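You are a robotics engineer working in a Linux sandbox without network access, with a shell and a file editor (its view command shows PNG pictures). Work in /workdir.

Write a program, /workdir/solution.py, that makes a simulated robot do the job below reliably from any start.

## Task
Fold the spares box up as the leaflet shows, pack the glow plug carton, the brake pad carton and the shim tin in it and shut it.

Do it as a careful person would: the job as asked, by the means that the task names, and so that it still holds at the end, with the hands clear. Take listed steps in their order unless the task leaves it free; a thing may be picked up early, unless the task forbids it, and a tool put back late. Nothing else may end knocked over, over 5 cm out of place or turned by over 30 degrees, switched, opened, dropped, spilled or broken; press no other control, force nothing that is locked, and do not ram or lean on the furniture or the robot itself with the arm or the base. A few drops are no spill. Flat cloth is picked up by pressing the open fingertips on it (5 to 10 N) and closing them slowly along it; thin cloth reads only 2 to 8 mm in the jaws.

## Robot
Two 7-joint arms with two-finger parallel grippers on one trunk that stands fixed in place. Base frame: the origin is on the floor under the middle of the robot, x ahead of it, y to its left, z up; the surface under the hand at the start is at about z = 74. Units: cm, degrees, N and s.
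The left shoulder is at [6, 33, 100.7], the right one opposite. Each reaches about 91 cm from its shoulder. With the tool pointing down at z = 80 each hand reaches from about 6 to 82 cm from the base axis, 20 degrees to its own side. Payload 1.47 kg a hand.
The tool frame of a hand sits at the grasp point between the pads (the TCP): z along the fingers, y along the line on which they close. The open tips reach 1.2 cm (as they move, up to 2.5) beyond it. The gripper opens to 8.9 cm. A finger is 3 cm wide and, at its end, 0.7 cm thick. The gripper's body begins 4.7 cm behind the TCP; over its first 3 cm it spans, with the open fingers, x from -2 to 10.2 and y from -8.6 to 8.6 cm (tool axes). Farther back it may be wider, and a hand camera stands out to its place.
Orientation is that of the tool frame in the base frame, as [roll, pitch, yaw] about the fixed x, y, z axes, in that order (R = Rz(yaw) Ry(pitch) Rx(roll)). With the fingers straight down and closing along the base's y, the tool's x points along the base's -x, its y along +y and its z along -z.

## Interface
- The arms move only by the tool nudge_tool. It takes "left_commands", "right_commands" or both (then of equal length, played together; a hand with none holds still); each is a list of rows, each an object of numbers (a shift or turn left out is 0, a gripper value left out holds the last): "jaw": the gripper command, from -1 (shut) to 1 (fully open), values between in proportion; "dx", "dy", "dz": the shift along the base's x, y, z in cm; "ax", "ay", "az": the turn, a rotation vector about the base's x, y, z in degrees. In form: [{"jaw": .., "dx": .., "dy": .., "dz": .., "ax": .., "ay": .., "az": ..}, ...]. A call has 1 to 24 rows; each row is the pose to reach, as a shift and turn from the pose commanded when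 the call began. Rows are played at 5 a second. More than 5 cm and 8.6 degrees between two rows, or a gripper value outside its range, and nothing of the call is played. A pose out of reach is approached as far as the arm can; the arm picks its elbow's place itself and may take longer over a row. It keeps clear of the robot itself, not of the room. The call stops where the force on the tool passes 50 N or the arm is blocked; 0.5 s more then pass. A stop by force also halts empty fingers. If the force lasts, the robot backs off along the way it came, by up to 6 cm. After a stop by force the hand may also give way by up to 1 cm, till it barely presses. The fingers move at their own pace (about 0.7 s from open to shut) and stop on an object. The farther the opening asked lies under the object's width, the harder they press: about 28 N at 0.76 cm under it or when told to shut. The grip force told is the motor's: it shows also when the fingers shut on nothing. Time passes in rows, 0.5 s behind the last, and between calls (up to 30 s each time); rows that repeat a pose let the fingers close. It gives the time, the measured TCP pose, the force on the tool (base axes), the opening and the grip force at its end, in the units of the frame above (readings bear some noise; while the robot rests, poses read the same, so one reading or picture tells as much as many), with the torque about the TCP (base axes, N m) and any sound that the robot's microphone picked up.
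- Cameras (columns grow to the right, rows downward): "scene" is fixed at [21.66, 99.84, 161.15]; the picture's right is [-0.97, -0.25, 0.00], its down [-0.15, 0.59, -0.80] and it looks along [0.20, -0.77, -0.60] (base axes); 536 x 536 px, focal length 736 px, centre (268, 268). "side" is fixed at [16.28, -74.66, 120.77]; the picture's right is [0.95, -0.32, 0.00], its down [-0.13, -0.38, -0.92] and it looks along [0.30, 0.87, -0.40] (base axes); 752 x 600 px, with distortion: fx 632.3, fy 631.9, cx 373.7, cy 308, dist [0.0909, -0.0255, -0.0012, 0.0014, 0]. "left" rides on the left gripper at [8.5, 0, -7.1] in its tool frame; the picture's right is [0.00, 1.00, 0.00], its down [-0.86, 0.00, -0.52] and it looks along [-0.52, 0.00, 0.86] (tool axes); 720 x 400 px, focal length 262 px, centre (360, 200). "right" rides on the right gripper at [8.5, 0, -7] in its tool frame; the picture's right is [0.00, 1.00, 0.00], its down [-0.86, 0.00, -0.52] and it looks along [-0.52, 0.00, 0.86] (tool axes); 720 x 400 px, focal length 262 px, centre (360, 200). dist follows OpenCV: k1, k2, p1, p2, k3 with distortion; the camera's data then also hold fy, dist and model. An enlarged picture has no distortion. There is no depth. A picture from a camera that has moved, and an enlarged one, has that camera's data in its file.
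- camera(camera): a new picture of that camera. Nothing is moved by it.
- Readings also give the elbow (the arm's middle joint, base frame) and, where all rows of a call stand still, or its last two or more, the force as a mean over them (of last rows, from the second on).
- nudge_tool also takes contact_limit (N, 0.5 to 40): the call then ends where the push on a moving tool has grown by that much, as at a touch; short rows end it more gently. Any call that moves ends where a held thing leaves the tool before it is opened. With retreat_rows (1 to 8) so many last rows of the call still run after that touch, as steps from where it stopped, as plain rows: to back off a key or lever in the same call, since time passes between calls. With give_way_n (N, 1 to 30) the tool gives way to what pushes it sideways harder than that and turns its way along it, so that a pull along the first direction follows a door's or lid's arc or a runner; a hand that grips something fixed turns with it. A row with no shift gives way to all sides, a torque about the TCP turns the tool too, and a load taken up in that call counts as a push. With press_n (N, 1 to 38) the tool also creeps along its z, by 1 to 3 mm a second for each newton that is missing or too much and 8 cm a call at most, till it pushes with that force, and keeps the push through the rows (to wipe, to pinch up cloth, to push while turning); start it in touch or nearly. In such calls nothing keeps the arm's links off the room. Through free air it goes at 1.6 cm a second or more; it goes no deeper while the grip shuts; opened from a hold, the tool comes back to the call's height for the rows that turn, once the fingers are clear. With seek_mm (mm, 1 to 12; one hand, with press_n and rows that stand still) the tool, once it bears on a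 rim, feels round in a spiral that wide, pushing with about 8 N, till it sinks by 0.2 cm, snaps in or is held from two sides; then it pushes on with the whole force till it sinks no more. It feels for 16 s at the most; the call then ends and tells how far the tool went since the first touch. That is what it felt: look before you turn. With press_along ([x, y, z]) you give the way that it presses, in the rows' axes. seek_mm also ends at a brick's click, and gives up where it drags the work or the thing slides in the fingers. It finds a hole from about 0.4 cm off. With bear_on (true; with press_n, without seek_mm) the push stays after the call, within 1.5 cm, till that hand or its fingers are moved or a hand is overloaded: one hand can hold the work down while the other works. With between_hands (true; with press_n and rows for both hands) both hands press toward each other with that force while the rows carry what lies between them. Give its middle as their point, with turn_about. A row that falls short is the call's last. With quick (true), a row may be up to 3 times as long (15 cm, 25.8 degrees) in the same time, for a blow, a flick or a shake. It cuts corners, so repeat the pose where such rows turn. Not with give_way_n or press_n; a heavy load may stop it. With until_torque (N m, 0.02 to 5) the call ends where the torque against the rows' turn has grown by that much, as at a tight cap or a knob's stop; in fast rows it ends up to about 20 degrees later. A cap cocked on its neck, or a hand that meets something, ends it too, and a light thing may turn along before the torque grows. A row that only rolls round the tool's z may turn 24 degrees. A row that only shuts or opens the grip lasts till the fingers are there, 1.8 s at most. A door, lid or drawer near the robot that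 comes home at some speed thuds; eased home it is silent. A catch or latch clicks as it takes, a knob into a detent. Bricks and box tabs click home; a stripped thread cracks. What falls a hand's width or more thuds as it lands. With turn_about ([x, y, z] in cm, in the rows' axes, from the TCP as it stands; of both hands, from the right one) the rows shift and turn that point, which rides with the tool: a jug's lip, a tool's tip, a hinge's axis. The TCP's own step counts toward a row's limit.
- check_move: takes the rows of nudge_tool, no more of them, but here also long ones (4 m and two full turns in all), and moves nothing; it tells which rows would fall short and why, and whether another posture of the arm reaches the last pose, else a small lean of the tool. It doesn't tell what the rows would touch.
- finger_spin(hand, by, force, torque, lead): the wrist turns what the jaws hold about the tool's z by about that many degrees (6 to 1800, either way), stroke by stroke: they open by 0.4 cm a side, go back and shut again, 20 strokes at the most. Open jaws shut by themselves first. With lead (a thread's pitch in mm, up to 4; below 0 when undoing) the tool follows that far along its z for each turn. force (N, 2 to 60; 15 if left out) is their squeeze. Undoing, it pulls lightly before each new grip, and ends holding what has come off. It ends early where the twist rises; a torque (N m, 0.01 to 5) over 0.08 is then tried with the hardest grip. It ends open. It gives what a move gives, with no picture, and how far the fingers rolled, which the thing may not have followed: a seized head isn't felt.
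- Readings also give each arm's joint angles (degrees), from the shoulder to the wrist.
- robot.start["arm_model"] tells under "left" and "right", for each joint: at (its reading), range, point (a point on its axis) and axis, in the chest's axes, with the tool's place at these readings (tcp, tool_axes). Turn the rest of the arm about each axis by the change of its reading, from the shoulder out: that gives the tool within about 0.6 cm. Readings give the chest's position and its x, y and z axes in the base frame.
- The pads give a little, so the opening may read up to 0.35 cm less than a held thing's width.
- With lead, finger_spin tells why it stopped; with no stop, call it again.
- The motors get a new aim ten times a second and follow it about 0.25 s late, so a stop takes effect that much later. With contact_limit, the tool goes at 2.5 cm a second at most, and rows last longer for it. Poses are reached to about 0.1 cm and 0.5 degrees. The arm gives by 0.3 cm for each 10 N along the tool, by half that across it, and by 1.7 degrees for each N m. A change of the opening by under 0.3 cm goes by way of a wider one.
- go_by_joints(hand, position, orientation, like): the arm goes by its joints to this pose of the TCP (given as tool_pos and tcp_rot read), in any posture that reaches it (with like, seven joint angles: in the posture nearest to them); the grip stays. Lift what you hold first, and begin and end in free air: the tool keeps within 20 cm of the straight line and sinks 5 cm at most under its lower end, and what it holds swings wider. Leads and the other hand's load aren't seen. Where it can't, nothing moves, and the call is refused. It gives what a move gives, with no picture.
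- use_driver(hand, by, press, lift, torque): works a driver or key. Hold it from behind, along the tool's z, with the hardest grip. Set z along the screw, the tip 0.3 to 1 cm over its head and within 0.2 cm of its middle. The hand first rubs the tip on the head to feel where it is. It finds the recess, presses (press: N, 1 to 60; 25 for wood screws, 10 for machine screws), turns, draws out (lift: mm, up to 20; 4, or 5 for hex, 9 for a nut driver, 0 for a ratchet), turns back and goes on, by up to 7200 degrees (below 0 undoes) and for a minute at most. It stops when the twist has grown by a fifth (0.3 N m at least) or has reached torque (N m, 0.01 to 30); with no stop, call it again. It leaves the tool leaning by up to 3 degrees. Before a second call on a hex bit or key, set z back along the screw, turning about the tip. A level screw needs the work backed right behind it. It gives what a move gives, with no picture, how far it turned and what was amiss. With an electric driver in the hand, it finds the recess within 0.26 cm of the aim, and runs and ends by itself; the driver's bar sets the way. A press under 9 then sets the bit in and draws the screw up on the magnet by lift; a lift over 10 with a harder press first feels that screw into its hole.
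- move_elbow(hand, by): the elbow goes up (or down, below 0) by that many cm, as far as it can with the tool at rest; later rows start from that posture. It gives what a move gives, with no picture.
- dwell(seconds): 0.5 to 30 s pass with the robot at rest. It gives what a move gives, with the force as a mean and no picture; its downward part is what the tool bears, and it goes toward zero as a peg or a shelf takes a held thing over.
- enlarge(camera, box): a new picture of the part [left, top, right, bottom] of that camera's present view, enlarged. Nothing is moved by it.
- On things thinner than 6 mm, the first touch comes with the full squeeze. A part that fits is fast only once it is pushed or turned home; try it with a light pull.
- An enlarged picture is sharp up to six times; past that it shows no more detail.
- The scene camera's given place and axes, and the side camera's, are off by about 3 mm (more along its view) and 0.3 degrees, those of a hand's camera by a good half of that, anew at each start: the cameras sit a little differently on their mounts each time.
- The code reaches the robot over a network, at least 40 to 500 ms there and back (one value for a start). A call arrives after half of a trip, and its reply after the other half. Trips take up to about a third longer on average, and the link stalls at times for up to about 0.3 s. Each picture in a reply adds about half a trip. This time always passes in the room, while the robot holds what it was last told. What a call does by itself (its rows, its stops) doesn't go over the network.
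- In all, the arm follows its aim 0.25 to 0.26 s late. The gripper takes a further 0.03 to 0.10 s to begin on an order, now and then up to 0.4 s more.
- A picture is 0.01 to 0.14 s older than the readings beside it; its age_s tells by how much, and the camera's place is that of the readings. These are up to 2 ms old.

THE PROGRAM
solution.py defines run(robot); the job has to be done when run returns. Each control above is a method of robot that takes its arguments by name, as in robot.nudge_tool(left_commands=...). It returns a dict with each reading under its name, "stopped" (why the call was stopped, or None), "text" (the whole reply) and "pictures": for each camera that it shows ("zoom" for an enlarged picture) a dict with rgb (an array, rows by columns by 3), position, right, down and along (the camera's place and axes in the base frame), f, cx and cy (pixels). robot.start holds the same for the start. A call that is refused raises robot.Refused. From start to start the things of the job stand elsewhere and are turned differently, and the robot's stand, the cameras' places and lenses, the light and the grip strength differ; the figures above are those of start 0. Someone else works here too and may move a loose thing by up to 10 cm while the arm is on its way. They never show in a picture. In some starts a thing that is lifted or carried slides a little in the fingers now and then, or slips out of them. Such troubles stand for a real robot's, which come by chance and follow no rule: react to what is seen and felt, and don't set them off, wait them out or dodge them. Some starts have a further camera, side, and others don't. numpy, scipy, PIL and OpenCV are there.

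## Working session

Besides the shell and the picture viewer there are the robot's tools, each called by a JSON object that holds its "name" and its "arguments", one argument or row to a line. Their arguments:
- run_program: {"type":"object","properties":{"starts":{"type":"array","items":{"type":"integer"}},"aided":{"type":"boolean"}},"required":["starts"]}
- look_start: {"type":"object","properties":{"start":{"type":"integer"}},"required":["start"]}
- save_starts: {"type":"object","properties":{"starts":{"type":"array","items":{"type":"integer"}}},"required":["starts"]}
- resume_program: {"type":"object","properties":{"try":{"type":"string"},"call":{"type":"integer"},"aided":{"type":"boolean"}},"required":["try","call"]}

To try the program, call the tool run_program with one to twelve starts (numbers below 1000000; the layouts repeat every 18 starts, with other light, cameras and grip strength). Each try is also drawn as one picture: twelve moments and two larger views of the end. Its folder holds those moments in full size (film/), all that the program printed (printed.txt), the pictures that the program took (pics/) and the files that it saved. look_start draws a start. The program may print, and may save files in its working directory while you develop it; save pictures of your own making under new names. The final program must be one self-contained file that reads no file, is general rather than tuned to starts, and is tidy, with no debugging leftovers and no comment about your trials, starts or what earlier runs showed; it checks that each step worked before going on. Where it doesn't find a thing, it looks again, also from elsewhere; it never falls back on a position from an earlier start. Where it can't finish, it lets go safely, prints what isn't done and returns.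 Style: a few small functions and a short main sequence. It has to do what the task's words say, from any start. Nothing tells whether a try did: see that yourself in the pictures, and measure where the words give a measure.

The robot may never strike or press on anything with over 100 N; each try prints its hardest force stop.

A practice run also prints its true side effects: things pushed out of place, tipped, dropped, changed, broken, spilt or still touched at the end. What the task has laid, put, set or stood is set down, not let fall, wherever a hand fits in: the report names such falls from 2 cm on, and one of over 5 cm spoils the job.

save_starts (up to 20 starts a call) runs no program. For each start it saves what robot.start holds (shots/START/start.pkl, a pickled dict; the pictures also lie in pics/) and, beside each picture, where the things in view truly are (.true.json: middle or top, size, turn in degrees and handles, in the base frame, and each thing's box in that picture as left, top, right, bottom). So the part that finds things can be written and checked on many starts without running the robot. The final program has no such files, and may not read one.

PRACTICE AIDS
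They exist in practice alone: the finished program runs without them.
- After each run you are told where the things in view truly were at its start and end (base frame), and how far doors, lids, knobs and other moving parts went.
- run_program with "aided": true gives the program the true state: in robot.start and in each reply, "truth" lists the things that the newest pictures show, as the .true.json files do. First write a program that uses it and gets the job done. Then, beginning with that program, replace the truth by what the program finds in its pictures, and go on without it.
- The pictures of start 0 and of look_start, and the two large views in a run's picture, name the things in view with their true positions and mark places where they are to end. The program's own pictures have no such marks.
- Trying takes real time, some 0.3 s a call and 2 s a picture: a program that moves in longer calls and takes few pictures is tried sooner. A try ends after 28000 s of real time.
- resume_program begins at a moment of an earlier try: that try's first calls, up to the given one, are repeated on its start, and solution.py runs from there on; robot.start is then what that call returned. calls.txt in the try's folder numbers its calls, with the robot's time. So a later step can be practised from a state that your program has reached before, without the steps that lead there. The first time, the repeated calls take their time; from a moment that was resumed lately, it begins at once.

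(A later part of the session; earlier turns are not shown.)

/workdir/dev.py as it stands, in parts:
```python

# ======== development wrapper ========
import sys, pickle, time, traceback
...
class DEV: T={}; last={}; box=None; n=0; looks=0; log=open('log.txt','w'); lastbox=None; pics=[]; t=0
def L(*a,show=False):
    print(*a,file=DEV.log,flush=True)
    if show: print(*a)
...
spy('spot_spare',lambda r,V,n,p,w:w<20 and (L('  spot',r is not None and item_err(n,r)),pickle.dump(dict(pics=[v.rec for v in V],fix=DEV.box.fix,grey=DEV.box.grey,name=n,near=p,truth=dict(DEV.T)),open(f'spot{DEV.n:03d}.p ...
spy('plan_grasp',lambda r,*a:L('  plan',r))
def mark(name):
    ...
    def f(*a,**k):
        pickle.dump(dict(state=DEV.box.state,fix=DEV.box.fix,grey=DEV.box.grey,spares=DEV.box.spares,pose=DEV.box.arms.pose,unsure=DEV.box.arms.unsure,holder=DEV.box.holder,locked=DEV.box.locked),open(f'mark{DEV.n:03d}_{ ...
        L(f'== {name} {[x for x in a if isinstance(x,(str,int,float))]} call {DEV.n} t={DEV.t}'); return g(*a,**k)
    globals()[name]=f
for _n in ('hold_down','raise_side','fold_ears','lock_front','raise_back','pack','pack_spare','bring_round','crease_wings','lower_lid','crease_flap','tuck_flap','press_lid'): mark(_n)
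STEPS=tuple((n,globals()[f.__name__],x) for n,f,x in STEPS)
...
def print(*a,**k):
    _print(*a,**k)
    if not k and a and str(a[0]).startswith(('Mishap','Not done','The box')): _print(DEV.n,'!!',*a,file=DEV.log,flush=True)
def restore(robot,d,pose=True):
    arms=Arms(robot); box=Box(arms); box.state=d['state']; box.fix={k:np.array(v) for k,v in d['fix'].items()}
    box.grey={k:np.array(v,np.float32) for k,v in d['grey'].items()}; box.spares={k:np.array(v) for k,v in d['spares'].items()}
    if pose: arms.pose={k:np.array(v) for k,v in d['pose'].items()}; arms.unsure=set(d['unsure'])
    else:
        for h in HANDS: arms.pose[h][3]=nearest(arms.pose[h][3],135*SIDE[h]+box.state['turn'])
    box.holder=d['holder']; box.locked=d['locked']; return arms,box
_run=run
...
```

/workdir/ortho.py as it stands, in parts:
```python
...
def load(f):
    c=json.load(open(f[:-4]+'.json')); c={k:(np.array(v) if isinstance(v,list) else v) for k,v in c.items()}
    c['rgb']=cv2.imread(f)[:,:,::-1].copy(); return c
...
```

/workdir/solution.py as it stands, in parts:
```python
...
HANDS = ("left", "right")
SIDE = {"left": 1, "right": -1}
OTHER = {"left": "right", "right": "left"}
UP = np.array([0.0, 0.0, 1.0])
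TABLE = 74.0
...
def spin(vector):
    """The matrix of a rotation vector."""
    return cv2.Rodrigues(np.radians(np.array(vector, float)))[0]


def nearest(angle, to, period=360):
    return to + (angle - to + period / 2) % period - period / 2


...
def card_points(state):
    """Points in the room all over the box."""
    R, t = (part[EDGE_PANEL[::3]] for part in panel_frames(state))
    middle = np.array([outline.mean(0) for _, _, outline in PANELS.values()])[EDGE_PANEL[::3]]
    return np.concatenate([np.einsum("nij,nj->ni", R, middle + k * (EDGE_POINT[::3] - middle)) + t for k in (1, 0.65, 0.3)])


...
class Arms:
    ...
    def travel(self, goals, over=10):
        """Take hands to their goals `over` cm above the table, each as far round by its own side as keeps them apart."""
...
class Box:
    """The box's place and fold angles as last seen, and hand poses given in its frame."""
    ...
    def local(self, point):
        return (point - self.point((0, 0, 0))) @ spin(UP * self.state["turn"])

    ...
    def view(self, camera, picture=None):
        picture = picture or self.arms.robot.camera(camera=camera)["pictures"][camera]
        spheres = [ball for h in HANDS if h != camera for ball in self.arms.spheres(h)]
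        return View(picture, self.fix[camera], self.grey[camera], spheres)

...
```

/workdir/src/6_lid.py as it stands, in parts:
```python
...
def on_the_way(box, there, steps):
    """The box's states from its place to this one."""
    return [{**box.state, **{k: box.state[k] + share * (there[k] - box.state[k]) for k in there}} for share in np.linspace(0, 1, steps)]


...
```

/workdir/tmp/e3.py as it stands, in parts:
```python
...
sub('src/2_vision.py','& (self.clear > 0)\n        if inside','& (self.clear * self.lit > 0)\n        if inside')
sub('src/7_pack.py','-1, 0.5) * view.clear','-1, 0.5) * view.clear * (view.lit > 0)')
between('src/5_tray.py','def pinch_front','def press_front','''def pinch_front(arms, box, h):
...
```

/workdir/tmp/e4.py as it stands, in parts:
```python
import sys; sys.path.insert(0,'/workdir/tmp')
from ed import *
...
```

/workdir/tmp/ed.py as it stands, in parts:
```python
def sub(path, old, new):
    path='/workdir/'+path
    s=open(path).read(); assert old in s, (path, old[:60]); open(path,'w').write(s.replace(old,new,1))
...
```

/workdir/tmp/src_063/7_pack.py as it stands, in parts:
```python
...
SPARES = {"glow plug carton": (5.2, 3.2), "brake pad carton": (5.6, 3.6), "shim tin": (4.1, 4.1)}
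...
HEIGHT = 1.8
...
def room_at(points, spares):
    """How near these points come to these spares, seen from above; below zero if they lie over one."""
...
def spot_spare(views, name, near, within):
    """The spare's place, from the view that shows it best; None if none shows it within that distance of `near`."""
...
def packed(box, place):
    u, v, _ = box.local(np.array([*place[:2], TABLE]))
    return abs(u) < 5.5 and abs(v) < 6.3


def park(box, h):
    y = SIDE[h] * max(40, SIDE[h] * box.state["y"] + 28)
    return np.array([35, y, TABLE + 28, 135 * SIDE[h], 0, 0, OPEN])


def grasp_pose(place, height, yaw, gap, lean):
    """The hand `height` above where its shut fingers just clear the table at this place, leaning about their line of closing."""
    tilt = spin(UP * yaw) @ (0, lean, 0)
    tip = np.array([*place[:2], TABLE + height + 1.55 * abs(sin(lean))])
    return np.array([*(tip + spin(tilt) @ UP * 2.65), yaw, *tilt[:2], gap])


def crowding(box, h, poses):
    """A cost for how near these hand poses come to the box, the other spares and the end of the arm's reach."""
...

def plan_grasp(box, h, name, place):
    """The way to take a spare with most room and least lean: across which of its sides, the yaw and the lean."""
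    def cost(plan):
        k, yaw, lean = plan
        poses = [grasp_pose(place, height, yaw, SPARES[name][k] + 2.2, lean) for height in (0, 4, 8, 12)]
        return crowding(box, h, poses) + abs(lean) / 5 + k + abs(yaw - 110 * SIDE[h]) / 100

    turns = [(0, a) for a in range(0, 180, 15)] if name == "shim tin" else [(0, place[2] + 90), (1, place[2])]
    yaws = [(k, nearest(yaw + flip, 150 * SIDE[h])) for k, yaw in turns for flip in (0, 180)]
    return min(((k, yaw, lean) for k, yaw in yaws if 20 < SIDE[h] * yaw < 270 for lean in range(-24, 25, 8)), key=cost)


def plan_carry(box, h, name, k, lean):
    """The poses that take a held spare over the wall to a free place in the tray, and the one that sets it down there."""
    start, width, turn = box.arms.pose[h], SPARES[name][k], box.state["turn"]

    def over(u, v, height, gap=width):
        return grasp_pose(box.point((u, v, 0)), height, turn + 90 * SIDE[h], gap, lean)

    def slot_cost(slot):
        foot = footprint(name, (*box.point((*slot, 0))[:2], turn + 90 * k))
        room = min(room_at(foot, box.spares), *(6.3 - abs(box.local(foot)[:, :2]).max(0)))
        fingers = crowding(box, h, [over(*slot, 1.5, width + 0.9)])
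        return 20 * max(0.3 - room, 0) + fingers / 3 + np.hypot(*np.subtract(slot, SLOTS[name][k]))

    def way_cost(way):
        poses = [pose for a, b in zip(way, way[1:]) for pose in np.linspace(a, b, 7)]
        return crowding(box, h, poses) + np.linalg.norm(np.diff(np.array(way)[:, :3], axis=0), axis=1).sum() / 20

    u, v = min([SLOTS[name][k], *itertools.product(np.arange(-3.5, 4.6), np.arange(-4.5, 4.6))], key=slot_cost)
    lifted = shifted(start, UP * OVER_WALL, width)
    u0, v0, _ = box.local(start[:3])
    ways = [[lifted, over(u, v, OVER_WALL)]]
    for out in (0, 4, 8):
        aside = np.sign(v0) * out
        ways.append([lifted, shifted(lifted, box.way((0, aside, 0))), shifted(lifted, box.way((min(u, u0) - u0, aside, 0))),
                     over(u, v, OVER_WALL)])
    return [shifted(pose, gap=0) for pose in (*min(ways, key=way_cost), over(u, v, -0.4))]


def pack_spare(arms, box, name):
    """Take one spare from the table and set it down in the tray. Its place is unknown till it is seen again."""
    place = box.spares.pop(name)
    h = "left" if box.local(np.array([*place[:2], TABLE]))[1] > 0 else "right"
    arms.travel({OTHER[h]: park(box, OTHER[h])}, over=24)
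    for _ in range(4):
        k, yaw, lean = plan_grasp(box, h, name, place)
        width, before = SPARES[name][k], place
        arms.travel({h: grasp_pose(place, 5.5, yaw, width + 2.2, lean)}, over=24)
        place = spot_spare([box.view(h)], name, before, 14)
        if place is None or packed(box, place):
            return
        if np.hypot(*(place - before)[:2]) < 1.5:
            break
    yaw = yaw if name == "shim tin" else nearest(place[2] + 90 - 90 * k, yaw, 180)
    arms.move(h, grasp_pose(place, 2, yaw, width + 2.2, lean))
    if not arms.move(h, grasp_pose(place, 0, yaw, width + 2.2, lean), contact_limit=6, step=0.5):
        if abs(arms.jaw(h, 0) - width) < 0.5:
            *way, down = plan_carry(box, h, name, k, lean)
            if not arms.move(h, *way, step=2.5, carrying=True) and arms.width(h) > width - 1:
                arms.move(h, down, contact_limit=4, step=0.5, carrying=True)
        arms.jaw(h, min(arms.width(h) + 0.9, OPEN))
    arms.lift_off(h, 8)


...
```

```bash
cd /workdir; python3 - <<'E'
import sys; sys.path.insert(0,'/workdir/tmp')
from ed import sub, between
s=open('src/7_pack.py').read()
a=s.index('def plan_grasp'); b=s.index('def plan_carry')
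s=s[:a]+'''def plan_grasp(box, name, place, hands):
    """The way to take a spare with most room and least lean: its crowding, the hand, the side across, the yaw and the lean."""
    def plan(h, k, yaw, lean):
        poses = [grasp_pose(place, height, yaw, SPARES[name][k] + 2.2, lean) for height in (0, 4, 8, 12)]
        return crowding(box, h, poses), h, k, yaw, lean

    def cost(crowded, h, k, yaw, lean):
        across = SIDE[h] * box.local(np.array([*place[:2], TABLE]))[1] < 0
        return crowded + 6 * across + abs(lean) / 5 + k + abs(yaw - 110 * SIDE[h]) / 100

    turns = [(0, a) for a in range(0, 180, 15)] if name == "shim tin" else [(0, place[2] + 90), (1, place[2])]
    yaws = [(h, k, nearest(yaw + flip, 150 * SIDE[h])) for h in hands for k, yaw in turns for flip in (0, 180)]
    return min((plan(h, k, yaw, lean) for h, k, yaw in yaws if 20 < SIDE[h] * yaw < 270 for lean in range(-24, 25, 8)),
               key=lambda plan: cost(*plan))


def slide_off(arms, box, place):
    """Slide the box away from a spare at this place, within the part of the table on which the blank lay. True if it did."""
    loose = {name: other for name, other in box.spares.items() if not packed(box, other)} | place

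    def cost(there):
        cards = [card_points(state) for state in on_the_way(box, there, 5)]
        rooms = [room_at(card[card[:, 2] < TABLE + HEIGHT + 0.5], loose) for card in cards]
        far = np.hypot(there["x"] - box.state["x"], there["y"] - box.state["y"])
        return 9 * (min(rooms) < min(rooms[0], 0.5)) - min(room_at(cards[-1], place), 6) + max(33 - there["x"], 0) / 2 + far / 8

    shifts = [spin(UP * box.folded_at["turn"]) @ (u, v, 0) for u in range(-8, 5, 2) for v in (-5, -2.5, 0, 2.5, 5)]
    there = min(({"x": box.folded_at["x"] + dx, "y": box.folded_at["y"] + dy} for dx, dy, _ in shifts), key=cost)
    better = cost(there) < cost(box.state) - 1
    if better:
        slide_box(arms, box, there)
    return better


'''+s[b:]
a=s.index('    place = box.spares.pop(name)'); b=s.index('    yaw = yaw if name == "shim tin"')
s=s[:a]+'''    place, hands = box.spares.pop(name), HANDS
    for _ in range(4):
        crowded, h, k, yaw, lean = plan_grasp(box, name, place, hands)
        if crowded > 5 and slide_off(arms, box, {name: place}):
            return
        if hands == HANDS:
            arms.travel({OTHER[h]: park(box, OTHER[h])}, over=24)
        width, before, hands = SPARES[name][k], place, [h]
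        arms.travel({h: grasp_pose(place, 5.5, yaw, width + 2.2, lean)}, over=24)
        seen = spot_spare([box.view(h)], name, before, 14)
        place = before if seen is None else seen
        if packed(box, place):
            return
        if np.hypot(*(place - before)[:2]) < 1.5:
            break
'''+s[b:]
open('src/7_pack.py','w').write(s)
s=open('dev.py').read()
s=s.replace("locked=DEV.box.locked","locked=DEV.box.folded_at").replace("box.locked=d['locked']","box.folded_at=(dict(box.state) if d['locked'] is True else d['locked'] or None)").replace("'bring_round',","'slide_box',")
s=s.replace("L('  plan',r)","L('  plan',*[round(float(x),1) if not isinstance(x,str) else x for x in r])")
open('dev.py','w').write(s)
E
./build.sh; cat > tmp/evalplan.py <<'E'
import sys,glob,pickle,time,numpy as np
sys.path.insert(0,'/workdir'); exec(open('/workdir/solution.py').read().split('# ======== dev')[0])
def slide_box(arms,box,there): print('    slide by',np.round(box.local(np.array([there['x'],there['y'],74]))[:2],1))
for f in sorted(glob.glob(sys.argv[1])):
    d=pickle.load(open(f,'rb')); box=Box(None); box.state=d['state']; box.spares=dict(d['spares']); box.folded_at=dict(box.state)
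    todo=[n for n in SPARES if n in box.spares and not packed(box,box.spares[n])]
    if not todo: continue
    n=todo[0]; p=box.spares.pop(n); t=time.time(); r=plan_grasp(box,n,p,HANDS)
    if r[0]>0.5 or (r[1]=='left')!=(box.local(np.array([*p[:2],74]))[1]>0):
        print(f[5:].replace('_pack_spare.pkl',''),n[:4],np.round(box.local(np.array([*p[:2],74]))[:2],1),[round(float(x),1) if not isinstance(x,str) else x for x in r],f'{time.time()-t:.1f}s')
        if r[0]>5: slide_off(None,box,{n:p})
E
python3 tmp/evalplan.py 'runs/06[34]*/mark[12]*_pack_spare.pkl' | head -40
```

```text
064_start1042/mark192 brak [13.6 10.8] [2.8, 'left', 0.0, 68.6, 24.0] 0.1s
064_start1042/mark198 brak [13.5 10.8] [0.6, 'left', 0.0, 65.7, 24.0] 0.1s
064_start1042/mark204 brak [13.7 10.7] [3.1, 'left', 0.0, 68.4, 24.0] 0.1s
064_start1042/mark210 brak [13.5 10.9] [1.1, 'left', 0.0, 68.6, 24.0] 0.1s
064_start1042/mark216 brak [13.4 10.8] [1.2, 'left', 0.0, 68.2, 24.0] 0.1s
064_start1042/mark222 brak [13.5 10.9] [2.9, 'left', 0.0, 70.3, 24.0] 0.1s
064_start1042/mark228 brak [13.5 10.9] [2.2, 'left', 0.0, 69.5, 24.0] 0.1s
064_start1042/mark234 brak [13.5 10.9] [1.5, 'left', 0.0, 68.8, 24.0] 0.1s
064_start1042/mark247 brak [13.6 10.8] [1.7, 'left', 0.0, 66.7, 24.0] 0.1s
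064_start1042/mark258 brak [14.1 10.6] [4.7, 'left', 0.0, 71.0, 16.0] 0.1s
064_start1042/mark264 brak [14.4 10.6] [4.1, 'left', 0.0, 71.4, 16.0] 0.1s
064_start1042/mark270 brak [14.3 10.6] [3.9, 'left', 0.0, 72.3, 16.0] 0.1s
064_start1042/mark276 brak [14.4 10.6] [3.3, 'left', 0.0, 72.4, 16.0] 0.1s
064_start1042/mark282 brak [14.4 10.3] [1.1, 'left', 0.0, 58.7, 24.0] 0.1s
064_start1042/mark288 brak [14.3 10. ] [7.9, 'left', 0.0, 53.0, 24.0] 0.1s
    slide by [-8. -5.]
064_start1042/mark294 brak [14.4 10.8] [2.8, 'left', 0.0, 73.7, 16.0] 0.1s
```

```bash
cd /workdir && wc -l src/*.py && cat src/7_pack.py
```

```text
  123 src/1_model.py
  166 src/2_vision.py
  203 src/3_arms.py
  108 src/4_box.py
  299 src/5_tray.py
  213 src/6_lid.py
  241 src/7_pack.py
   43 src/8_main.py
 1396 total


# ---------------------------------------------------------------- the spares
# A spare's place is (x, y, turn of its long side).

SPARES = {"glow plug carton": (5.2, 3.2), "brake pad carton": (5.6, 3.6), "shim tin": (4.1, 4.1)}
HUES = {"glow plug carton": (0, 22, 0.12), "brake pad carton": (-150, 28, 0.09), "shim tin": (137, 28, 0.2)}
SLOTS = {"glow plug carton": ((-1.5, -4), (-2.4, -3.3)), "brake pad carton": ((-1.3, 4), (-2.3, 3.3)), "shim tin": ((3.2, 0),)}
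HEIGHT = 1.8
OVER_WALL = 5.25


def painted(view, name):
    """The pixels that have this spare's colour."""
    hue, spread, least = HUES[name]
    colour = view.hue - view.grey
    strength = colour @ np.array([cos(hue), sin(hue)], np.float32)
    return ((strength > least) & (strength > cos(spread) * np.linalg.norm(colour, axis=2)) & (view.rgb.max(2) > 35)).astype(np.uint8)


def footprint(name, place):
    """Points round the foot of a spare."""
    if name == "shim tin":
        outline = [(cos(a), sin(a), 0) for a in range(0, 360, 20)]
    else:
        outline = [(x, y, 0) for x in (-1, -0.5, 0, 0.5, 1) for y in (-1, 0, 1) if 1 in (abs(x), abs(y))]
    return np.multiply(outline, (*SPARES[name], 0)) / 2 @ spin(UP * place[2]).T + (place[0], place[1], TABLE)


def room_at(points, spares):
    """How near these points come to these spares, seen from above; below zero if they lie over one."""
    room = 99
    for name, place in spares.items():
        off = abs((np.atleast_2d(points)[:, :2] - place[:2]) @ spin(UP * place[2])[:2, :2])
        corner = SPARES[name][0] / 2 if name == "shim tin" else 0
        off += corner - np.divide(SPARES[name], 2)
        room = min(room, (np.linalg.norm(np.maximum(off, 0), axis=1) + np.minimum(off.max(1), 0)).min() - corner)
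    return room


def patches(view, name):
    """The rough places of the patches that have this spare's colour and size."""
    mask = cv2.morphologyEx(painted(view, name), cv2.MORPH_OPEN, np.ones((2, 2)))
    size = int(1.3 * view.f / (view.eye[2] - TABLE))
    for contour in cv2.findContours(cv2.morphologyEx(mask, cv2.MORPH_CLOSE, np.ones((size, size))), cv2.RETR_EXTERNAL,
                                    cv2.CHAIN_APPROX_NONE)[0]:
        flat = view.on_level(contour[:, 0], TABLE + 1.3)[:, :2].astype(np.float32)
        middle, sides, turn = cv2.minAreaRect(flat)
        if 4.5 < cv2.contourArea(cv2.convexHull(flat)) < 45 and 1.5 < min(sides) and max(sides) < 9.5:
            yield np.array([*middle, turn if sides[0] > sides[1] else turn + 90])


def fit_spare(view, name, place):
    """Fit the spare's shape to what differs from the ground around it. Also gives the share of it that is in sight."""
    def shape(place, grow=0):
        foot = footprint(name, place)
        foot += grow * unit(foot - foot.mean(0))
        hull = cv2.convexHull(view.project(np.r_[foot, foot + HEIGHT * UP]).astype(np.float32))
        mask = cv2.fillConvexPoly(np.zeros(view.tint.shape, np.uint8), np.round(hull * 16).astype(np.int32), 1, cv2.LINE_8, 4)
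        return mask > 0, cv2.contourArea(hull)

    def climb(place):
        for size in (0.6, 0.3, 0.15, 0.07):
            steps = np.r_[np.zeros((1, 3)), np.diag([size, size, 20 * size]), -np.diag([size, size, 20 * size])]
            for _ in range(3):
                place = max(place + steps, key=cover)
        return place

    def cover(place):
        return score[shape(place)[0]].sum()

    ring = shape(place, 2.5)[0] & ~shape(place, 1)[0] & (view.clear > 0)
    ground = np.median(view.hue[ring], axis=0) if ring.any() else view.grey
    score = np.clip(np.linalg.norm(view.hue - ground, axis=2) / 0.06 - 2, -1, 0.5) * view.clear * (view.lit > 0)
    for other in SPARES:
        score[painted(view, other) > 0] = 1 if other == name else -1
    place = max((climb(place + (0, 0, turn)) for turn in ((0,) if name == "shim tin" else (0, 60, 120))), key=cover)
    mask, area = shape(place)
    return place, (score[mask] > 0).sum() / area


def spot_spare(views, name, near, within):
    """The spare's place, from the view that shows it best; None if none shows it within that distance of `near`."""
    seen = [(np.hypot(*(place - near)[:2]), place, view) for view in views for place in patches(view, name)]
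    nearest_off = min((off for off, _, _ in seen), default=99)
    fits = [(*fit_spare(view, name, place), view) for off, place, view in seen if off < min(within, nearest_off + 4)]
    best = max(fits, key=lambda f: min(f[1], 0.85) - np.linalg.norm(f[2].eye - (*f[0][:2], TABLE)) / 200, default=(None, 0))
    return best[0] if best[1] > 0.3 else None


def track_spares(box):
    """Note where the box's last pictures show the spares."""
    for name in SPARES:
        place = spot_spare(box.views, name, box.point((0, 0, 0)), 42)
        if place is not None:
            box.spares[name] = place


def search_spare(arms, box, name):
    """Look for a spare with the scene camera, and from above the table all round the box."""
    for u, v in itertools.product((0, -14, 14), (-20, 20)):
        h = "left" if v > 0 else "right"
        arms.travel({h: box.lookout(h, u, abs(v), 36, 180 if u > 0 else 90), OTHER[h]: park(box, OTHER[h])}, over=24)
        place = spot_spare([box.view(h), box.view("scene")], name, box.point((0, 0, 0)), 42)
        if place is not None:
            box.spares[name] = place
            return
    raise Failed(f"the {name} was not found")


# ---------------------------------------------------------------- packing

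def packed(box, place):
    u, v, _ = box.local(np.array([*place[:2], TABLE]))
    return abs(u) < 5.5 and abs(v) < 6.3


def park(box, h):
    y = SIDE[h] * max(40, SIDE[h] * box.state["y"] + 28)
    return np.array([35, y, TABLE + 28, 135 * SIDE[h], 0, 0, OPEN])


def grasp_pose(place, height, yaw, gap, lean):
    """The hand `height` above where its shut fingers just clear the table at this place, leaning about their line of closing."""
    tilt = spin(UP * yaw) @ (0, lean, 0)
    tip = np.array([*place[:2], TABLE + height + 1.55 * abs(sin(lean))])
    return np.array([*(tip + spin(tilt) @ UP * 2.65), yaw, *tilt[:2], gap])


def crowding(box, h, poses):
    """A cost for how near these hand poses come to the box, the other spares and the end of the arm's reach."""
    card = np.pad(card_points(box.state), ((0, 0), (0, 1)))
    hand = np.concatenate([balls(pose) for pose in poses])
    low = hand[hand[:, 2] - hand[:, 3] < TABLE + HEIGHT + 0.6]
    room = min(room_between(hand, card), room_at(low, box.spares) - 0.7 if len(low) else 9)
    return 9 * max(0.8 - room, 0) + 3 * max(max(stretch(h, pose) for pose in poses) - 67, 0)


def plan_grasp(box, name, place, hands):
    """The way to take a spare with most room and least lean: its crowding, the hand, the side across, the yaw and the lean."""
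    def plan(h, k, yaw, lean):
        poses = [grasp_pose(place, height, yaw, SPARES[name][k] + 2.2, lean) for height in (0, 4, 8, 12)]
        return crowding(box, h, poses), h, k, yaw, lean

    def cost(crowded, h, k, yaw, lean):
        across = SIDE[h] * box.local(np.array([*place[:2], TABLE]))[1] < 0
        return crowded + 6 * across + abs(lean) / 5 + k + abs(yaw - 110 * SIDE[h]) / 100

    turns = [(0, a) for a in range(0, 180, 15)] if name == "shim tin" else [(0, place[2] + 90), (1, place[2])]
    yaws = [(h, k, nearest(yaw + flip, 150 * SIDE[h])) for h in hands for k, yaw in turns for flip in (0, 180)]
    return min((plan(h, k, yaw, lean) for h, k, yaw in yaws if 20 < SIDE[h] * yaw < 270 for lean in range(-24, 25, 8)),
               key=lambda plan: cost(*plan))


def slide_off(arms, box, place):
    """Slide the box away from a spare at this place, within the part of the table on which the blank lay. True if it did."""
    loose = {name: other for name, other in box.spares.items() if not packed(box, other)} | place

    def cost(there):
        cards = [card_points(state) for state in on_the_way(box, there, 5)]
        rooms = [room_at(card[card[:, 2] < TABLE + HEIGHT + 0.5], loose) for card in cards]
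        far = np.hypot(there["x"] - box.state["x"], there["y"] - box.state["y"])
        return 9 * (min(rooms) < min(rooms[0], 0.5)) - min(room_at(cards[-1], place), 6) + max(33 - there["x"], 0) / 2 + far / 8

    shifts = [spin(UP * box.folded_at["turn"]) @ (u, v, 0) for u in range(-8, 5, 2) for v in (-5, -2.5, 0, 2.5, 5)]
    there = min(({"x": box.folded_at["x"] + dx, "y": box.folded_at["y"] + dy} for dx, dy, _ in shifts), key=cost)
    better = cost(there) < cost(box.state) - 1
    if better:
        slide_box(arms, box, there)
    return better


def plan_carry(box, h, name, k, lean):
    """The poses that take a held spare over the wall to a free place in the tray, and the one that sets it down there."""
    start, width, turn = box.arms.pose[h], SPARES[name][k], box.state["turn"]

    def over(u, v, height, gap=width):
        return grasp_pose(box.point((u, v, 0)), height, turn + 90 * SIDE[h], gap, lean)

    def slot_cost(slot):
        foot = footprint(name, (*box.point((*slot, 0))[:2], turn + 90 * k))
        room = min(room_at(foot, box.spares), *(6.3 - abs(box.local(foot)[:, :2]).max(0)))
        fingers = crowding(box, h, [over(*slot, 1.5, width + 0.9)])
        return 20 * max(0.3 - room, 0) + fingers / 3 + np.hypot(*np.subtract(slot, SLOTS[name][k]))

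    def way_cost(way):
        poses = [pose for a, b in zip(way, way[1:]) for pose in np.linspace(a, b, 7)]
        return crowding(box, h, poses) + np.linalg.norm(np.diff(np.array(way)[:, :3], axis=0), axis=1).sum() / 20

    u, v = min([SLOTS[name][k], *itertools.product(np.arange(-3.5, 4.6), np.arange(-4.5, 4.6))], key=slot_cost)
    lifted = shifted(start, UP * OVER_WALL, width)
    u0, v0, _ = box.local(start[:3])
    ways = [[lifted, over(u, v, OVER_WALL)]]
    for out in (0, 4, 8):
        aside = np.sign(v0) * out
        ways.append([lifted, shifted(lifted, box.way((0, aside, 0))), shifted(lifted, box.way((min(u, u0) - u0, aside, 0))),
                     over(u, v, OVER_WALL)])
    return [shifted(pose, gap=0) for pose in (*min(ways, key=way_cost), over(u, v, -0.4))]


def pack_spare(arms, box, name):
    """Take one spare from the table and set it down in the tray. Its place is unknown till it is seen again."""
    place, hands = box.spares.pop(name), HANDS
    for _ in range(4):
        crowded, h, k, yaw, lean = plan_grasp(box, name, place, hands)
        if crowded > 5 and slide_off(arms, box, {name: place}):
            return
        if hands == HANDS:
            arms.travel({OTHER[h]: park(box, OTHER[h])}, over=24)
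        width, before, hands = SPARES[name][k], place, [h]
        arms.travel({h: grasp_pose(place, 5.5, yaw, width + 2.2, lean)}, over=24)
        seen = spot_spare([box.view(h)], name, before, 14)
        place = before if seen is None else seen
        if packed(box, place):
            return
        if np.hypot(*(place - before)[:2]) < 1.5:
            break
    yaw = yaw if name == "shim tin" else nearest(place[2] + 90 - 90 * k, yaw, 180)
    arms.move(h, grasp_pose(place, 2, yaw, width + 2.2, lean))
    if not arms.move(h, grasp_pose(place, 0, yaw, width + 2.2, lean), contact_limit=6, step=0.5):
        if abs(arms.jaw(h, 0) - width) < 0.5:
            *way, down = plan_carry(box, h, name, k, lean)
            if not arms.move(h, *way, step=2.5, carrying=True) and arms.width(h) > width - 1:
                arms.move(h, down, contact_limit=4, step=0.5, carrying=True)
        arms.jaw(h, min(arms.width(h) + 0.9, OPEN))
    arms.lift_off(h, 8)


def pack(arms, box):
    """Pack one spare after the other, till all three have been seen in the tray."""
    for _ in range(10):
        track_spares(box)
        todo = [name for name in SPARES if name not in box.spares or not packed(box, box.spares[name])]
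        if not todo:
            return
        if todo[0] not in box.spares:
            search_spare(arms, box, todo[0])
        if not packed(box, box.spares[todo[0]]):
            pack_spare(arms, box, todo[0])
        box.survey(LID_FOLDS)
    raise Failed("not all is packed")
```

```bash
cd /workdir && cat src/1_model.py src/8_main.py; cat build.sh brief.sh lg.sh; cat dev.py
```

```text
"""Fold the spares box, pack the two cartons and the tin in it and shut it.

Lengths are in cm, angles in degrees, forces in N. The box frame has its origin
under the middle of the base, u toward the lid, v to the left and w up.
"""
import contextlib
import copy
import itertools
import re

import cv2
import numpy as np
from scipy.optimize import least_squares
from scipy.spatial.distance import cdist
from scipy.spatial.transform import Rotation

HANDS = ("left", "right")
SIDE = {"left": 1, "right": -1}
OTHER = {"left": "right", "right": "left"}
UP = np.array([0.0, 0.0, 1.0])
TABLE = 74.0


class Failed(Exception):
    """A step that could not be done."""


def sin(a):
    return np.sin(np.radians(a))


def cos(a):
    return np.cos(np.radians(a))


def unit(v):
    return v / np.maximum(np.linalg.norm(v, axis=-1, keepdims=True), 1e-9)


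def spin(vector):
    """The matrix of a rotation vector."""
    return cv2.Rodrigues(np.radians(np.array(vector, float)))[0]


def nearest(angle, to, period=360):
    return to + (angle - to + period / 2) % period - period / 2


# ---------------------------------------------------------------- the box

def mirrored(half):
    return half + [(u, -v) for u, v in reversed(half)]


def blank_panels():
    """For each panel: its parent, the way out across its crease, and its outline in the flat blank."""
    panels = {
        "base": (None, (1, 0), mirrored([(-7.15, 7.65), (7.15, 7.65)])),
        "front": ("base", (-1, 0), mirrored([(-7.15, 7.8), (-11.45, 7.8)])),
        "top": ("front", (-1, 0), mirrored([(-11.45, 7.4), (-12.15, 7.4)])),
        "inner": ("top", (-1, 0), mirrored([(-12.15, 7.4), (-16.27, 7.1), (-16.27, 5.9), (-16.57, 5.9),
                                            (-16.57, 2.5), (-16.27, 2.5)])),
        "back": ("base", (1, 0), mirrored([(7.15, 7.75), (11.45, 7.75)])),
        "lid": ("back", (1, 0), mirrored([(11.45, 7.2), (24.8, 7.2)])),
        "flap": ("lid", (1, 0), mirrored([(24.8, 6.8), (28.35, 5.6)])),
    }
    for h, s in SIDE.items():
        for name, parent, out, outline in (
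                ("side", "base", (0, s), [(-6.8, 7.65), (6.8, 7.65), (6.8, 12.0), (-6.8, 12.0)]),
                ("front ear", h + " side", (-1, 0),
                 [(-6.8, 7.95), (-6.8, 11.8), (-10.45, 11.8), (-12.4, 10.8), (-12.4, 7.95)]),
                ("back ear", h + " side", (1, 0), [(6.8, 7.95), (6.8, 11.8), (9.9, 11.8), (11.9, 10.8), (11.9, 7.95)]),
                ("wing", "lid", (0, s),
                 [(12.05, 7.2), (12.75, 8.7), (14.3, 9.9), (16.2, 10.75), (22.85, 10.75), (24.25, 7.2)])):
            panels[f"{h} {name}"] = (parent, out, [(u, s * v) for u, v in outline])
    return {name: (parent, np.array([*out, 0.0]), np.array([(u, v, 0.15) for u, v in outline]))
            for name, (parent, out, outline) in panels.items()}


def outline_samples():
    """Points along all panel edges: the panel's number, the point, and the way out of the panel there."""
    rows = []
    for k, (_, _, outline) in enumerate(PANELS.values()):
        ahead = np.roll(outline, -1, axis=0)
        winding = np.sign(np.cross(outline, ahead)[:, 2].sum())
        for a, b in zip(outline, ahead):
            n = int(np.linalg.norm(b - a) / 0.55)
            rows += [(k, a + (b - a) * (i + 0.5) / n, winding * np.cross(unit(b - a), UP)) for i in range(n)]
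    return [np.array(column) for column in zip(*rows)]


PANELS = blank_panels()
EDGE_PANEL, EDGE_POINT, EDGE_OUT = outline_samples()
LID_PANELS = ("back", "lid", "flap", "left wing", "right wing")


def panel_frames(state):
    """Rotation and shift that take each panel from the flat blank to the room."""
    frames = {}
    for name, (parent, out, outline) in PANELS.items():
        if parent is None:
            frames[name] = spin(UP * state["turn"]), np.array([state["x"], state["y"], state["z"]])
        else:
            (R, t), fold = frames[parent], spin(np.array([out[1], -out[0], 0]) * state[name])
            frames[name] = R @ fold, t + R @ (outline[0] - fold @ outline[0])
    return [np.array(column) for column in zip(*frames.values())]


def card_points(state):
    """Points in the room all over the box."""
    R, t = (part[EDGE_PANEL[::3]] for part in panel_frames(state))
    middle = np.array([outline.mean(0) for _, _, outline in PANELS.values()])[EDGE_PANEL[::3]]
    return np.concatenate([np.einsum("nij,nj->ni", R, middle + k * (EDGE_POINT[::3] - middle)) + t for k in (1, 0.65, 0.3)])


def edge_points(frames, eye, which):
    """These edge samples in the room, on the face of the card that the eye sees, and their ways out."""
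    R, t = (part[EDGE_PANEL[which]] for part in frames)
    point = np.einsum("nij,nj->ni", R, EDGE_POINT[which]) + t
    normal = R[:, :, 2]
    face = np.sign(((eye - point) * normal).sum(1, keepdims=True))
    return point + 0.15 * face * normal, np.einsum("nij,nj->ni", R, EDGE_OUT[which])



# ---------------------------------------------------------------- the job
# Each step comes with the creases to look at anew if it has to be taken up again.

STEPS = (
    ("find the blank", find_blank, None),
    ("fold the tray", fold_tray, (FRONT_FOLDS, *SIDE_FOLDS.values(), FRONT_FOLDS)),
    ("raise the back wall", raise_back, (LID_FOLDS,)),
    ("pack the spares", pack, (LID_FOLDS,)),
    ("bring the box round", bring_round, (LID_FOLDS,)),
    ("shut the lid", shut, (LID_FOLDS, *TAB_FOLDS)),
)


def attempt(arms, box, step, folds):
    """Take a step; after a mishap let go, look at the box and go on from what is seen. True if the step is done."""
    for again in range(6):
        try:
            if again:
                box.holder = None
                arms.let_go()
                if folds:
                    arms.rest()
                    box.survey(*folds)
            step(arms, box)
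            return True
        except (Failed, arms.robot.Refused) as mishap:
            print("Mishap:", mishap)
    return False


def stand_back(arms, box):
    arms.let_go()
    arms.travel({h: park(box, h) for h in HANDS}, over=24)


def run(robot):
    arms = Arms(robot)
    box = Box(arms)
    undone = list(itertools.dropwhile(lambda step: attempt(arms, box, *step[1:]), STEPS))
    attempt(arms, box, stand_back, None)
    print("Not done: " + ", ".join(name for name, _, _ in undone) if undone else "The box is packed and shut.")
#!/bin/bash
cd /workdir; cat src/*.py > solution.py
[ "$1" = dev ] && cat dev.py >> solution.py
[ -n "$2" ] && cat $2 >> solution.py
python3 -m py_compile solution.py
#!/bin/bash
# brief.sh RUNPREFIX : one-screen digest per start
for d in runs/$1*; do echo "#### $d"; grep -E "^==|!!|passed its limit|blocked|short by|Error|END" $d/log.txt | sed -E 's/^== ([a-z_]+) \[(.*)\] call ([0-9]+).*/\1@\3/' | cut -c1-170 | awk '/@[0-9]+$/{printf "%s ",$0; n=1; next}{if(n)print ""; n=0; print}END{print ""}'; done
#!/bin/bash
# lg.sh run from to : compact log lines between call numbers
awk -v a=$2 -v b=$3 '/^[0-9]+ /{n=$1} n>=a&&n<=b' runs/$1/log.txt | sed -E 's/STOP:row ([0-9]+) \([a-z]+ hand\): the (force|held)[^:]*( heard.*)?$/S:\2\3/; s/ +/ /g; s/[lr]j\([-0-9,]*\)//g; s/np.float64//g' | cut -c1-${4:-140}

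# ======== development wrapper ========
import sys, pickle, time, traceback
np.set_printoptions(precision=2, suppress=True, linewidth=200)
SHORT={'left side':'LS','right side':'RS','left front ear':'LF','right front ear':'RF','left back ear':'LB','right back ear':'RB','front wall':'FW','wall top':'WT','inner wall':'IW','back wall':'BW','lid':'LID','left lid wing':'LW','right lid wing':'RW','lid flap':'FL'}
MINE={'left side':'LS','right side':'RS','left front ear':'LF','right front ear':'RF','left back ear':'LB','right back ear':'RB','front':'FW','top':'WT','inner':'IW','back':'BW','lid':'LID','left wing':'LW','right wing':'RW','flap':'FL'}
class DEV: T={}; last={}; box=None; n=0; looks=0; log=open('log.txt','w'); lastbox=None; pics=[]; t=0
def L(*a,show=False):
    print(*a,file=DEV.log,flush=True)
    if show: print(*a)
def where():
    f=sys._getframe(2); names=[]
    while f:
        if f.f_code.co_name not in ('play','move','nudge','jaw','press','lift_off','travel','call','wait','both','_call','_play','<lambda>','<listcomp>','attempt','_look','survey'): names.append(f'{f.f_code.co_name}:{f.f_lineno}')
        f=f.f_back
    return names[0]
def truth_note(r):
    for t in r.get('truth',[]): DEV.T[t['name']]=t
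    now={v:DEV.T['spares box '+k]['now'] for k,v in SHORT.items() if 'spares box '+k in DEV.T}
    ch={k:v for k,v in now.items() if abs(v-DEV.last.get(k,0))>1.4}; DEV.last.update(ch)
    s=' '.join(f'{k}={v:.0f}' for k,v in ch.items())
    b=DEV.T.get('spares box')
    if b:
        k=(b['centre'][0],b['centre'][1],b['yaw']+90,b['tilt'])
        if DEV.lastbox is None or np.abs(np.subtract(k,DEV.lastbox)*[1,1,.15,.15]).max()>0.19: s+=f' box{k}'; DEV.lastbox=k
    return s
class Spy:
    def __init__(s,robot): s.r=robot; s.start=robot.start; s.Refused=robot.Refused; truth_note(robot.start)
    def __getattr__(s,name):
        def f(**k):
            DEV.n+=1; r=getattr(s.r,name)(**k); DEV.t=r.get('time_s',DEV.t)
            if name=='camera':
                for t in r.get('truth',[]): DEV.T[t['name']]=t
            return r
        return f
_play=Arms.play
def play_(s,ways,step=4.0,*a,**k):
    gap=99; far=0
    for row in s.rows(ways,step):
        P={**s.pose,**dict(zip(ways,row))}
        gap=min(gap,room_between(*map(balls,P.values()))); far=max(far,*[stretch(h,P[h]) for h in ways])
    DEV.warn=(f' GAP{gap:.1f}' if gap<0.5 else '')+(f' FAR{far:.0f}' if far>69 else '')
    return _play(s,ways,step,*a,**k)
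Arms.play=play_
_call=Arms.call
def call_(s,name,**k):
    w=where() if False else None
    _call(s,name,**k); r=s.reading; B=DEV.box; out=[]
    f=sys._getframe(1)
    while f.f_code.co_name in ('play','play_','move','nudge','jaw','press','lift_off','travel','wait','both','survey'): f=f.f_back
    for h in HANDS:
        F=B.local(s.force(h)+B.point((0,0,0)))
        if h+'_commands' in k or (np.linalg.norm(F)>2.5 and F[2]<25):
            p,R=s.measured(h); t=B.local(p+R[:,2]*tip_length(s.width(h)))
            out.append(f'{h[0]}({t[0]:.1f},{t[1]:.1f},{t[2]:.1f})'+(f'F({F[0]:.0f},{F[1]:.0f},{F[2]:.0f})' if np.linalg.norm(F)>2 else '')+(f'w{s.width(h):.2f}' if abs(s.width(h)-s.pose[h][6])>0.15 else ''))
        elif F[2]>=25 and (np.linalg.norm(F)>38 or getattr(DEV,'hold',0)): out.append(f'H({F[0]:.0f},{F[1]:.0f},{F[2]:.0f})')
    extra=[l[:150] for l in r['text'].split('\n') if 'heard' in l or 'short by' in l or 'blocked' in l]
    st=r['stopped'] or ''
    for h in HANDS:
        q=r[h+'_joint angles']
        if h+'_commands' in k and (abs(q[0])>140 or q[1]<0): extra.append(f'{h[0]}j({q[0]:.0f},{q[1]:.0f})')
    if 'short by' in r['text'] or name=='go_by_joints': extra.append(str([np.round(r[h+'_joint angles']).astype(int).tolist() for h in HANDS]))
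    L(DEV.n,f'{f.f_code.co_name}',*out,truth_note(r),getattr(DEV,'warn',''),('STOP:'+st[11:75]) if st else '',*extra); DEV.warn=''
Arms.call=call_
_view=Box.view
def view_(s,camera,picture=None):
    picture=picture or s.arms.robot.camera(camera=camera)['pictures'][camera]
    v=_view(s,camera,picture); v.rec=(camera,picture,[x for h in HANDS if h!=camera for x in s.arms.spheres(h)]); DEV.pics.append(v.rec); return v
Box.view=view_
def compare(s,names):
    b=DEV.T.get('spares box'); S=s.state
    now={v:DEV.T['spares box '+k]['now'] for k,v in SHORT.items() if 'spares box '+k in DEV.T}
    e=f"err({S['x']-b['centre'][0]:.2f},{S['y']-b['centre'][1]:.2f},{S['turn']-b['yaw']-90:.1f})" if b else f"at({S['x']:.1f},{S['y']:.1f},{S['turn']:.0f})"
    return e+' '+' '.join(f"{MINE[k]}={S[k]:.0f}"+(f"/{now[MINE[k]]:.0f}" if MINE[k] in now else '') for k in names)
_look=Box.look
def look_(s,cameras=HANDS,*folds):
    before=dict(s.state); DEV.pics=[]; t0=time.process_time(); DEV.looks+=1
    try: return _look(s,cameras,*folds)
    finally:
        pickle.dump(dict(pics=DEV.pics,before=before,after=s.state,folds=folds,fix=s.fix,grey=s.grey,truth=dict(DEV.T)),open(f'look{DEV.looks:02d}.pkl','wb'))
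        L(DEV.n,f'LOOK{DEV.looks}',compare(s,[k for c in folds for k in c[0]]),'agree',[round(float(agreement([v],s.state)),2) for v in s.views],f'{time.process_time()-t0:.1f}s')
Box.look=look_
_init=Box.__init__
def init_(s,arms): _init(s,arms); DEV.box=s
Box.__init__=init_
def spy(name,after):
    g=globals()[name]
    def f(*a,**k):
        r=g(*a,**k); after(r,*a); return r
    globals()[name]=f
def item_err(name,p):
    t=DEV.T.get(name)
    return f"{name[:4]}"+(f" err({p[0]-t['centre'][0]:.2f},{p[1]-t['centre'][1]:.2f},{nearest(p[2]-t['yaw'],0,180):.0f})" if t else f'{p}')
spy('find_blank',lambda r,a,b:L(DEV.n,'BLANK',compare(b,[]),f"z{b.state['z']:.2f}",b.fix['left'],b.fix['right']))
spy('roomier_shift',lambda r,b:L('  shift',r))
spy('track_spares',lambda r,b:L('  spares',*[item_err(n,p) for n,p in b.spares.items()]))
spy('spot_spare',lambda r,V,n,p,w:w<20 and (L('  spot',r is not None and item_err(n,r)),pickle.dump(dict(pics=[v.rec for v in V],fix=DEV.box.fix,grey=DEV.box.grey,name=n,near=p,truth=dict(DEV.T)),open(f'spot{DEV.n:03d}.pkl','wb'))))
spy('plan_grasp',lambda r,*a:L('  plan',*[round(float(x),1) if not isinstance(x,str) else x for x in r]))
def mark(name):
    g=globals()[name]
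    def f(*a,**k):
        pickle.dump(dict(state=DEV.box.state,fix=DEV.box.fix,grey=DEV.box.grey,spares=DEV.box.spares,pose=DEV.box.arms.pose,unsure=DEV.box.arms.unsure,holder=DEV.box.holder,locked=DEV.box.folded_at),open(f'mark{DEV.n:03d}_{name}.pkl','wb'))
        L(f'== {name} {[x for x in a if isinstance(x,(str,int,float))]} call {DEV.n} t={DEV.t}'); return g(*a,**k)
    globals()[name]=f
for _n in ('hold_down','raise_side','fold_ears','lock_front','raise_back','pack','pack_spare','slide_box','crease_wings','lower_lid','crease_flap','tuck_flap','press_lid'): mark(_n)
STEPS=tuple((n,globals()[f.__name__],x) for n,f,x in STEPS)
_print=print
def print(*a,**k):
    _print(*a,**k)
    if not k and a and str(a[0]).startswith(('Mishap','Not done','The box')): _print(DEV.n,'!!',*a,file=DEV.log,flush=True)
def restore(robot,d,pose=True):
    arms=Arms(robot); box=Box(arms); box.state=d['state']; box.fix={k:np.array(v) for k,v in d['fix'].items()}
    box.grey={k:np.array(v,np.float32) for k,v in d['grey'].items()}; box.spares={k:np.array(v) for k,v in d['spares'].items()}
    if pose: arms.pose={k:np.array(v) for k,v in d['pose'].items()}; arms.unsure=set(d['unsure'])
    else:
        for h in HANDS: arms.pose[h][3]=nearest(arms.pose[h][3],135*SIDE[h]+box.state['turn'])
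    box.holder=d['holder']; box.folded_at=(dict(box.state) if d['locked'] is True else d['locked'] or None); return arms,box
_run=run
def run(robot):
    t0=time.time()
    try: (globals().get('experiment') or _run)(Spy(robot))
    except Exception: L(traceback.format_exc()[-700:],show=True)
    L(f'END real {time.time()-t0:.0f}s',' '.join(f'{k}={v:.0f}' for k,v in DEV.last.items()),show=True)
```

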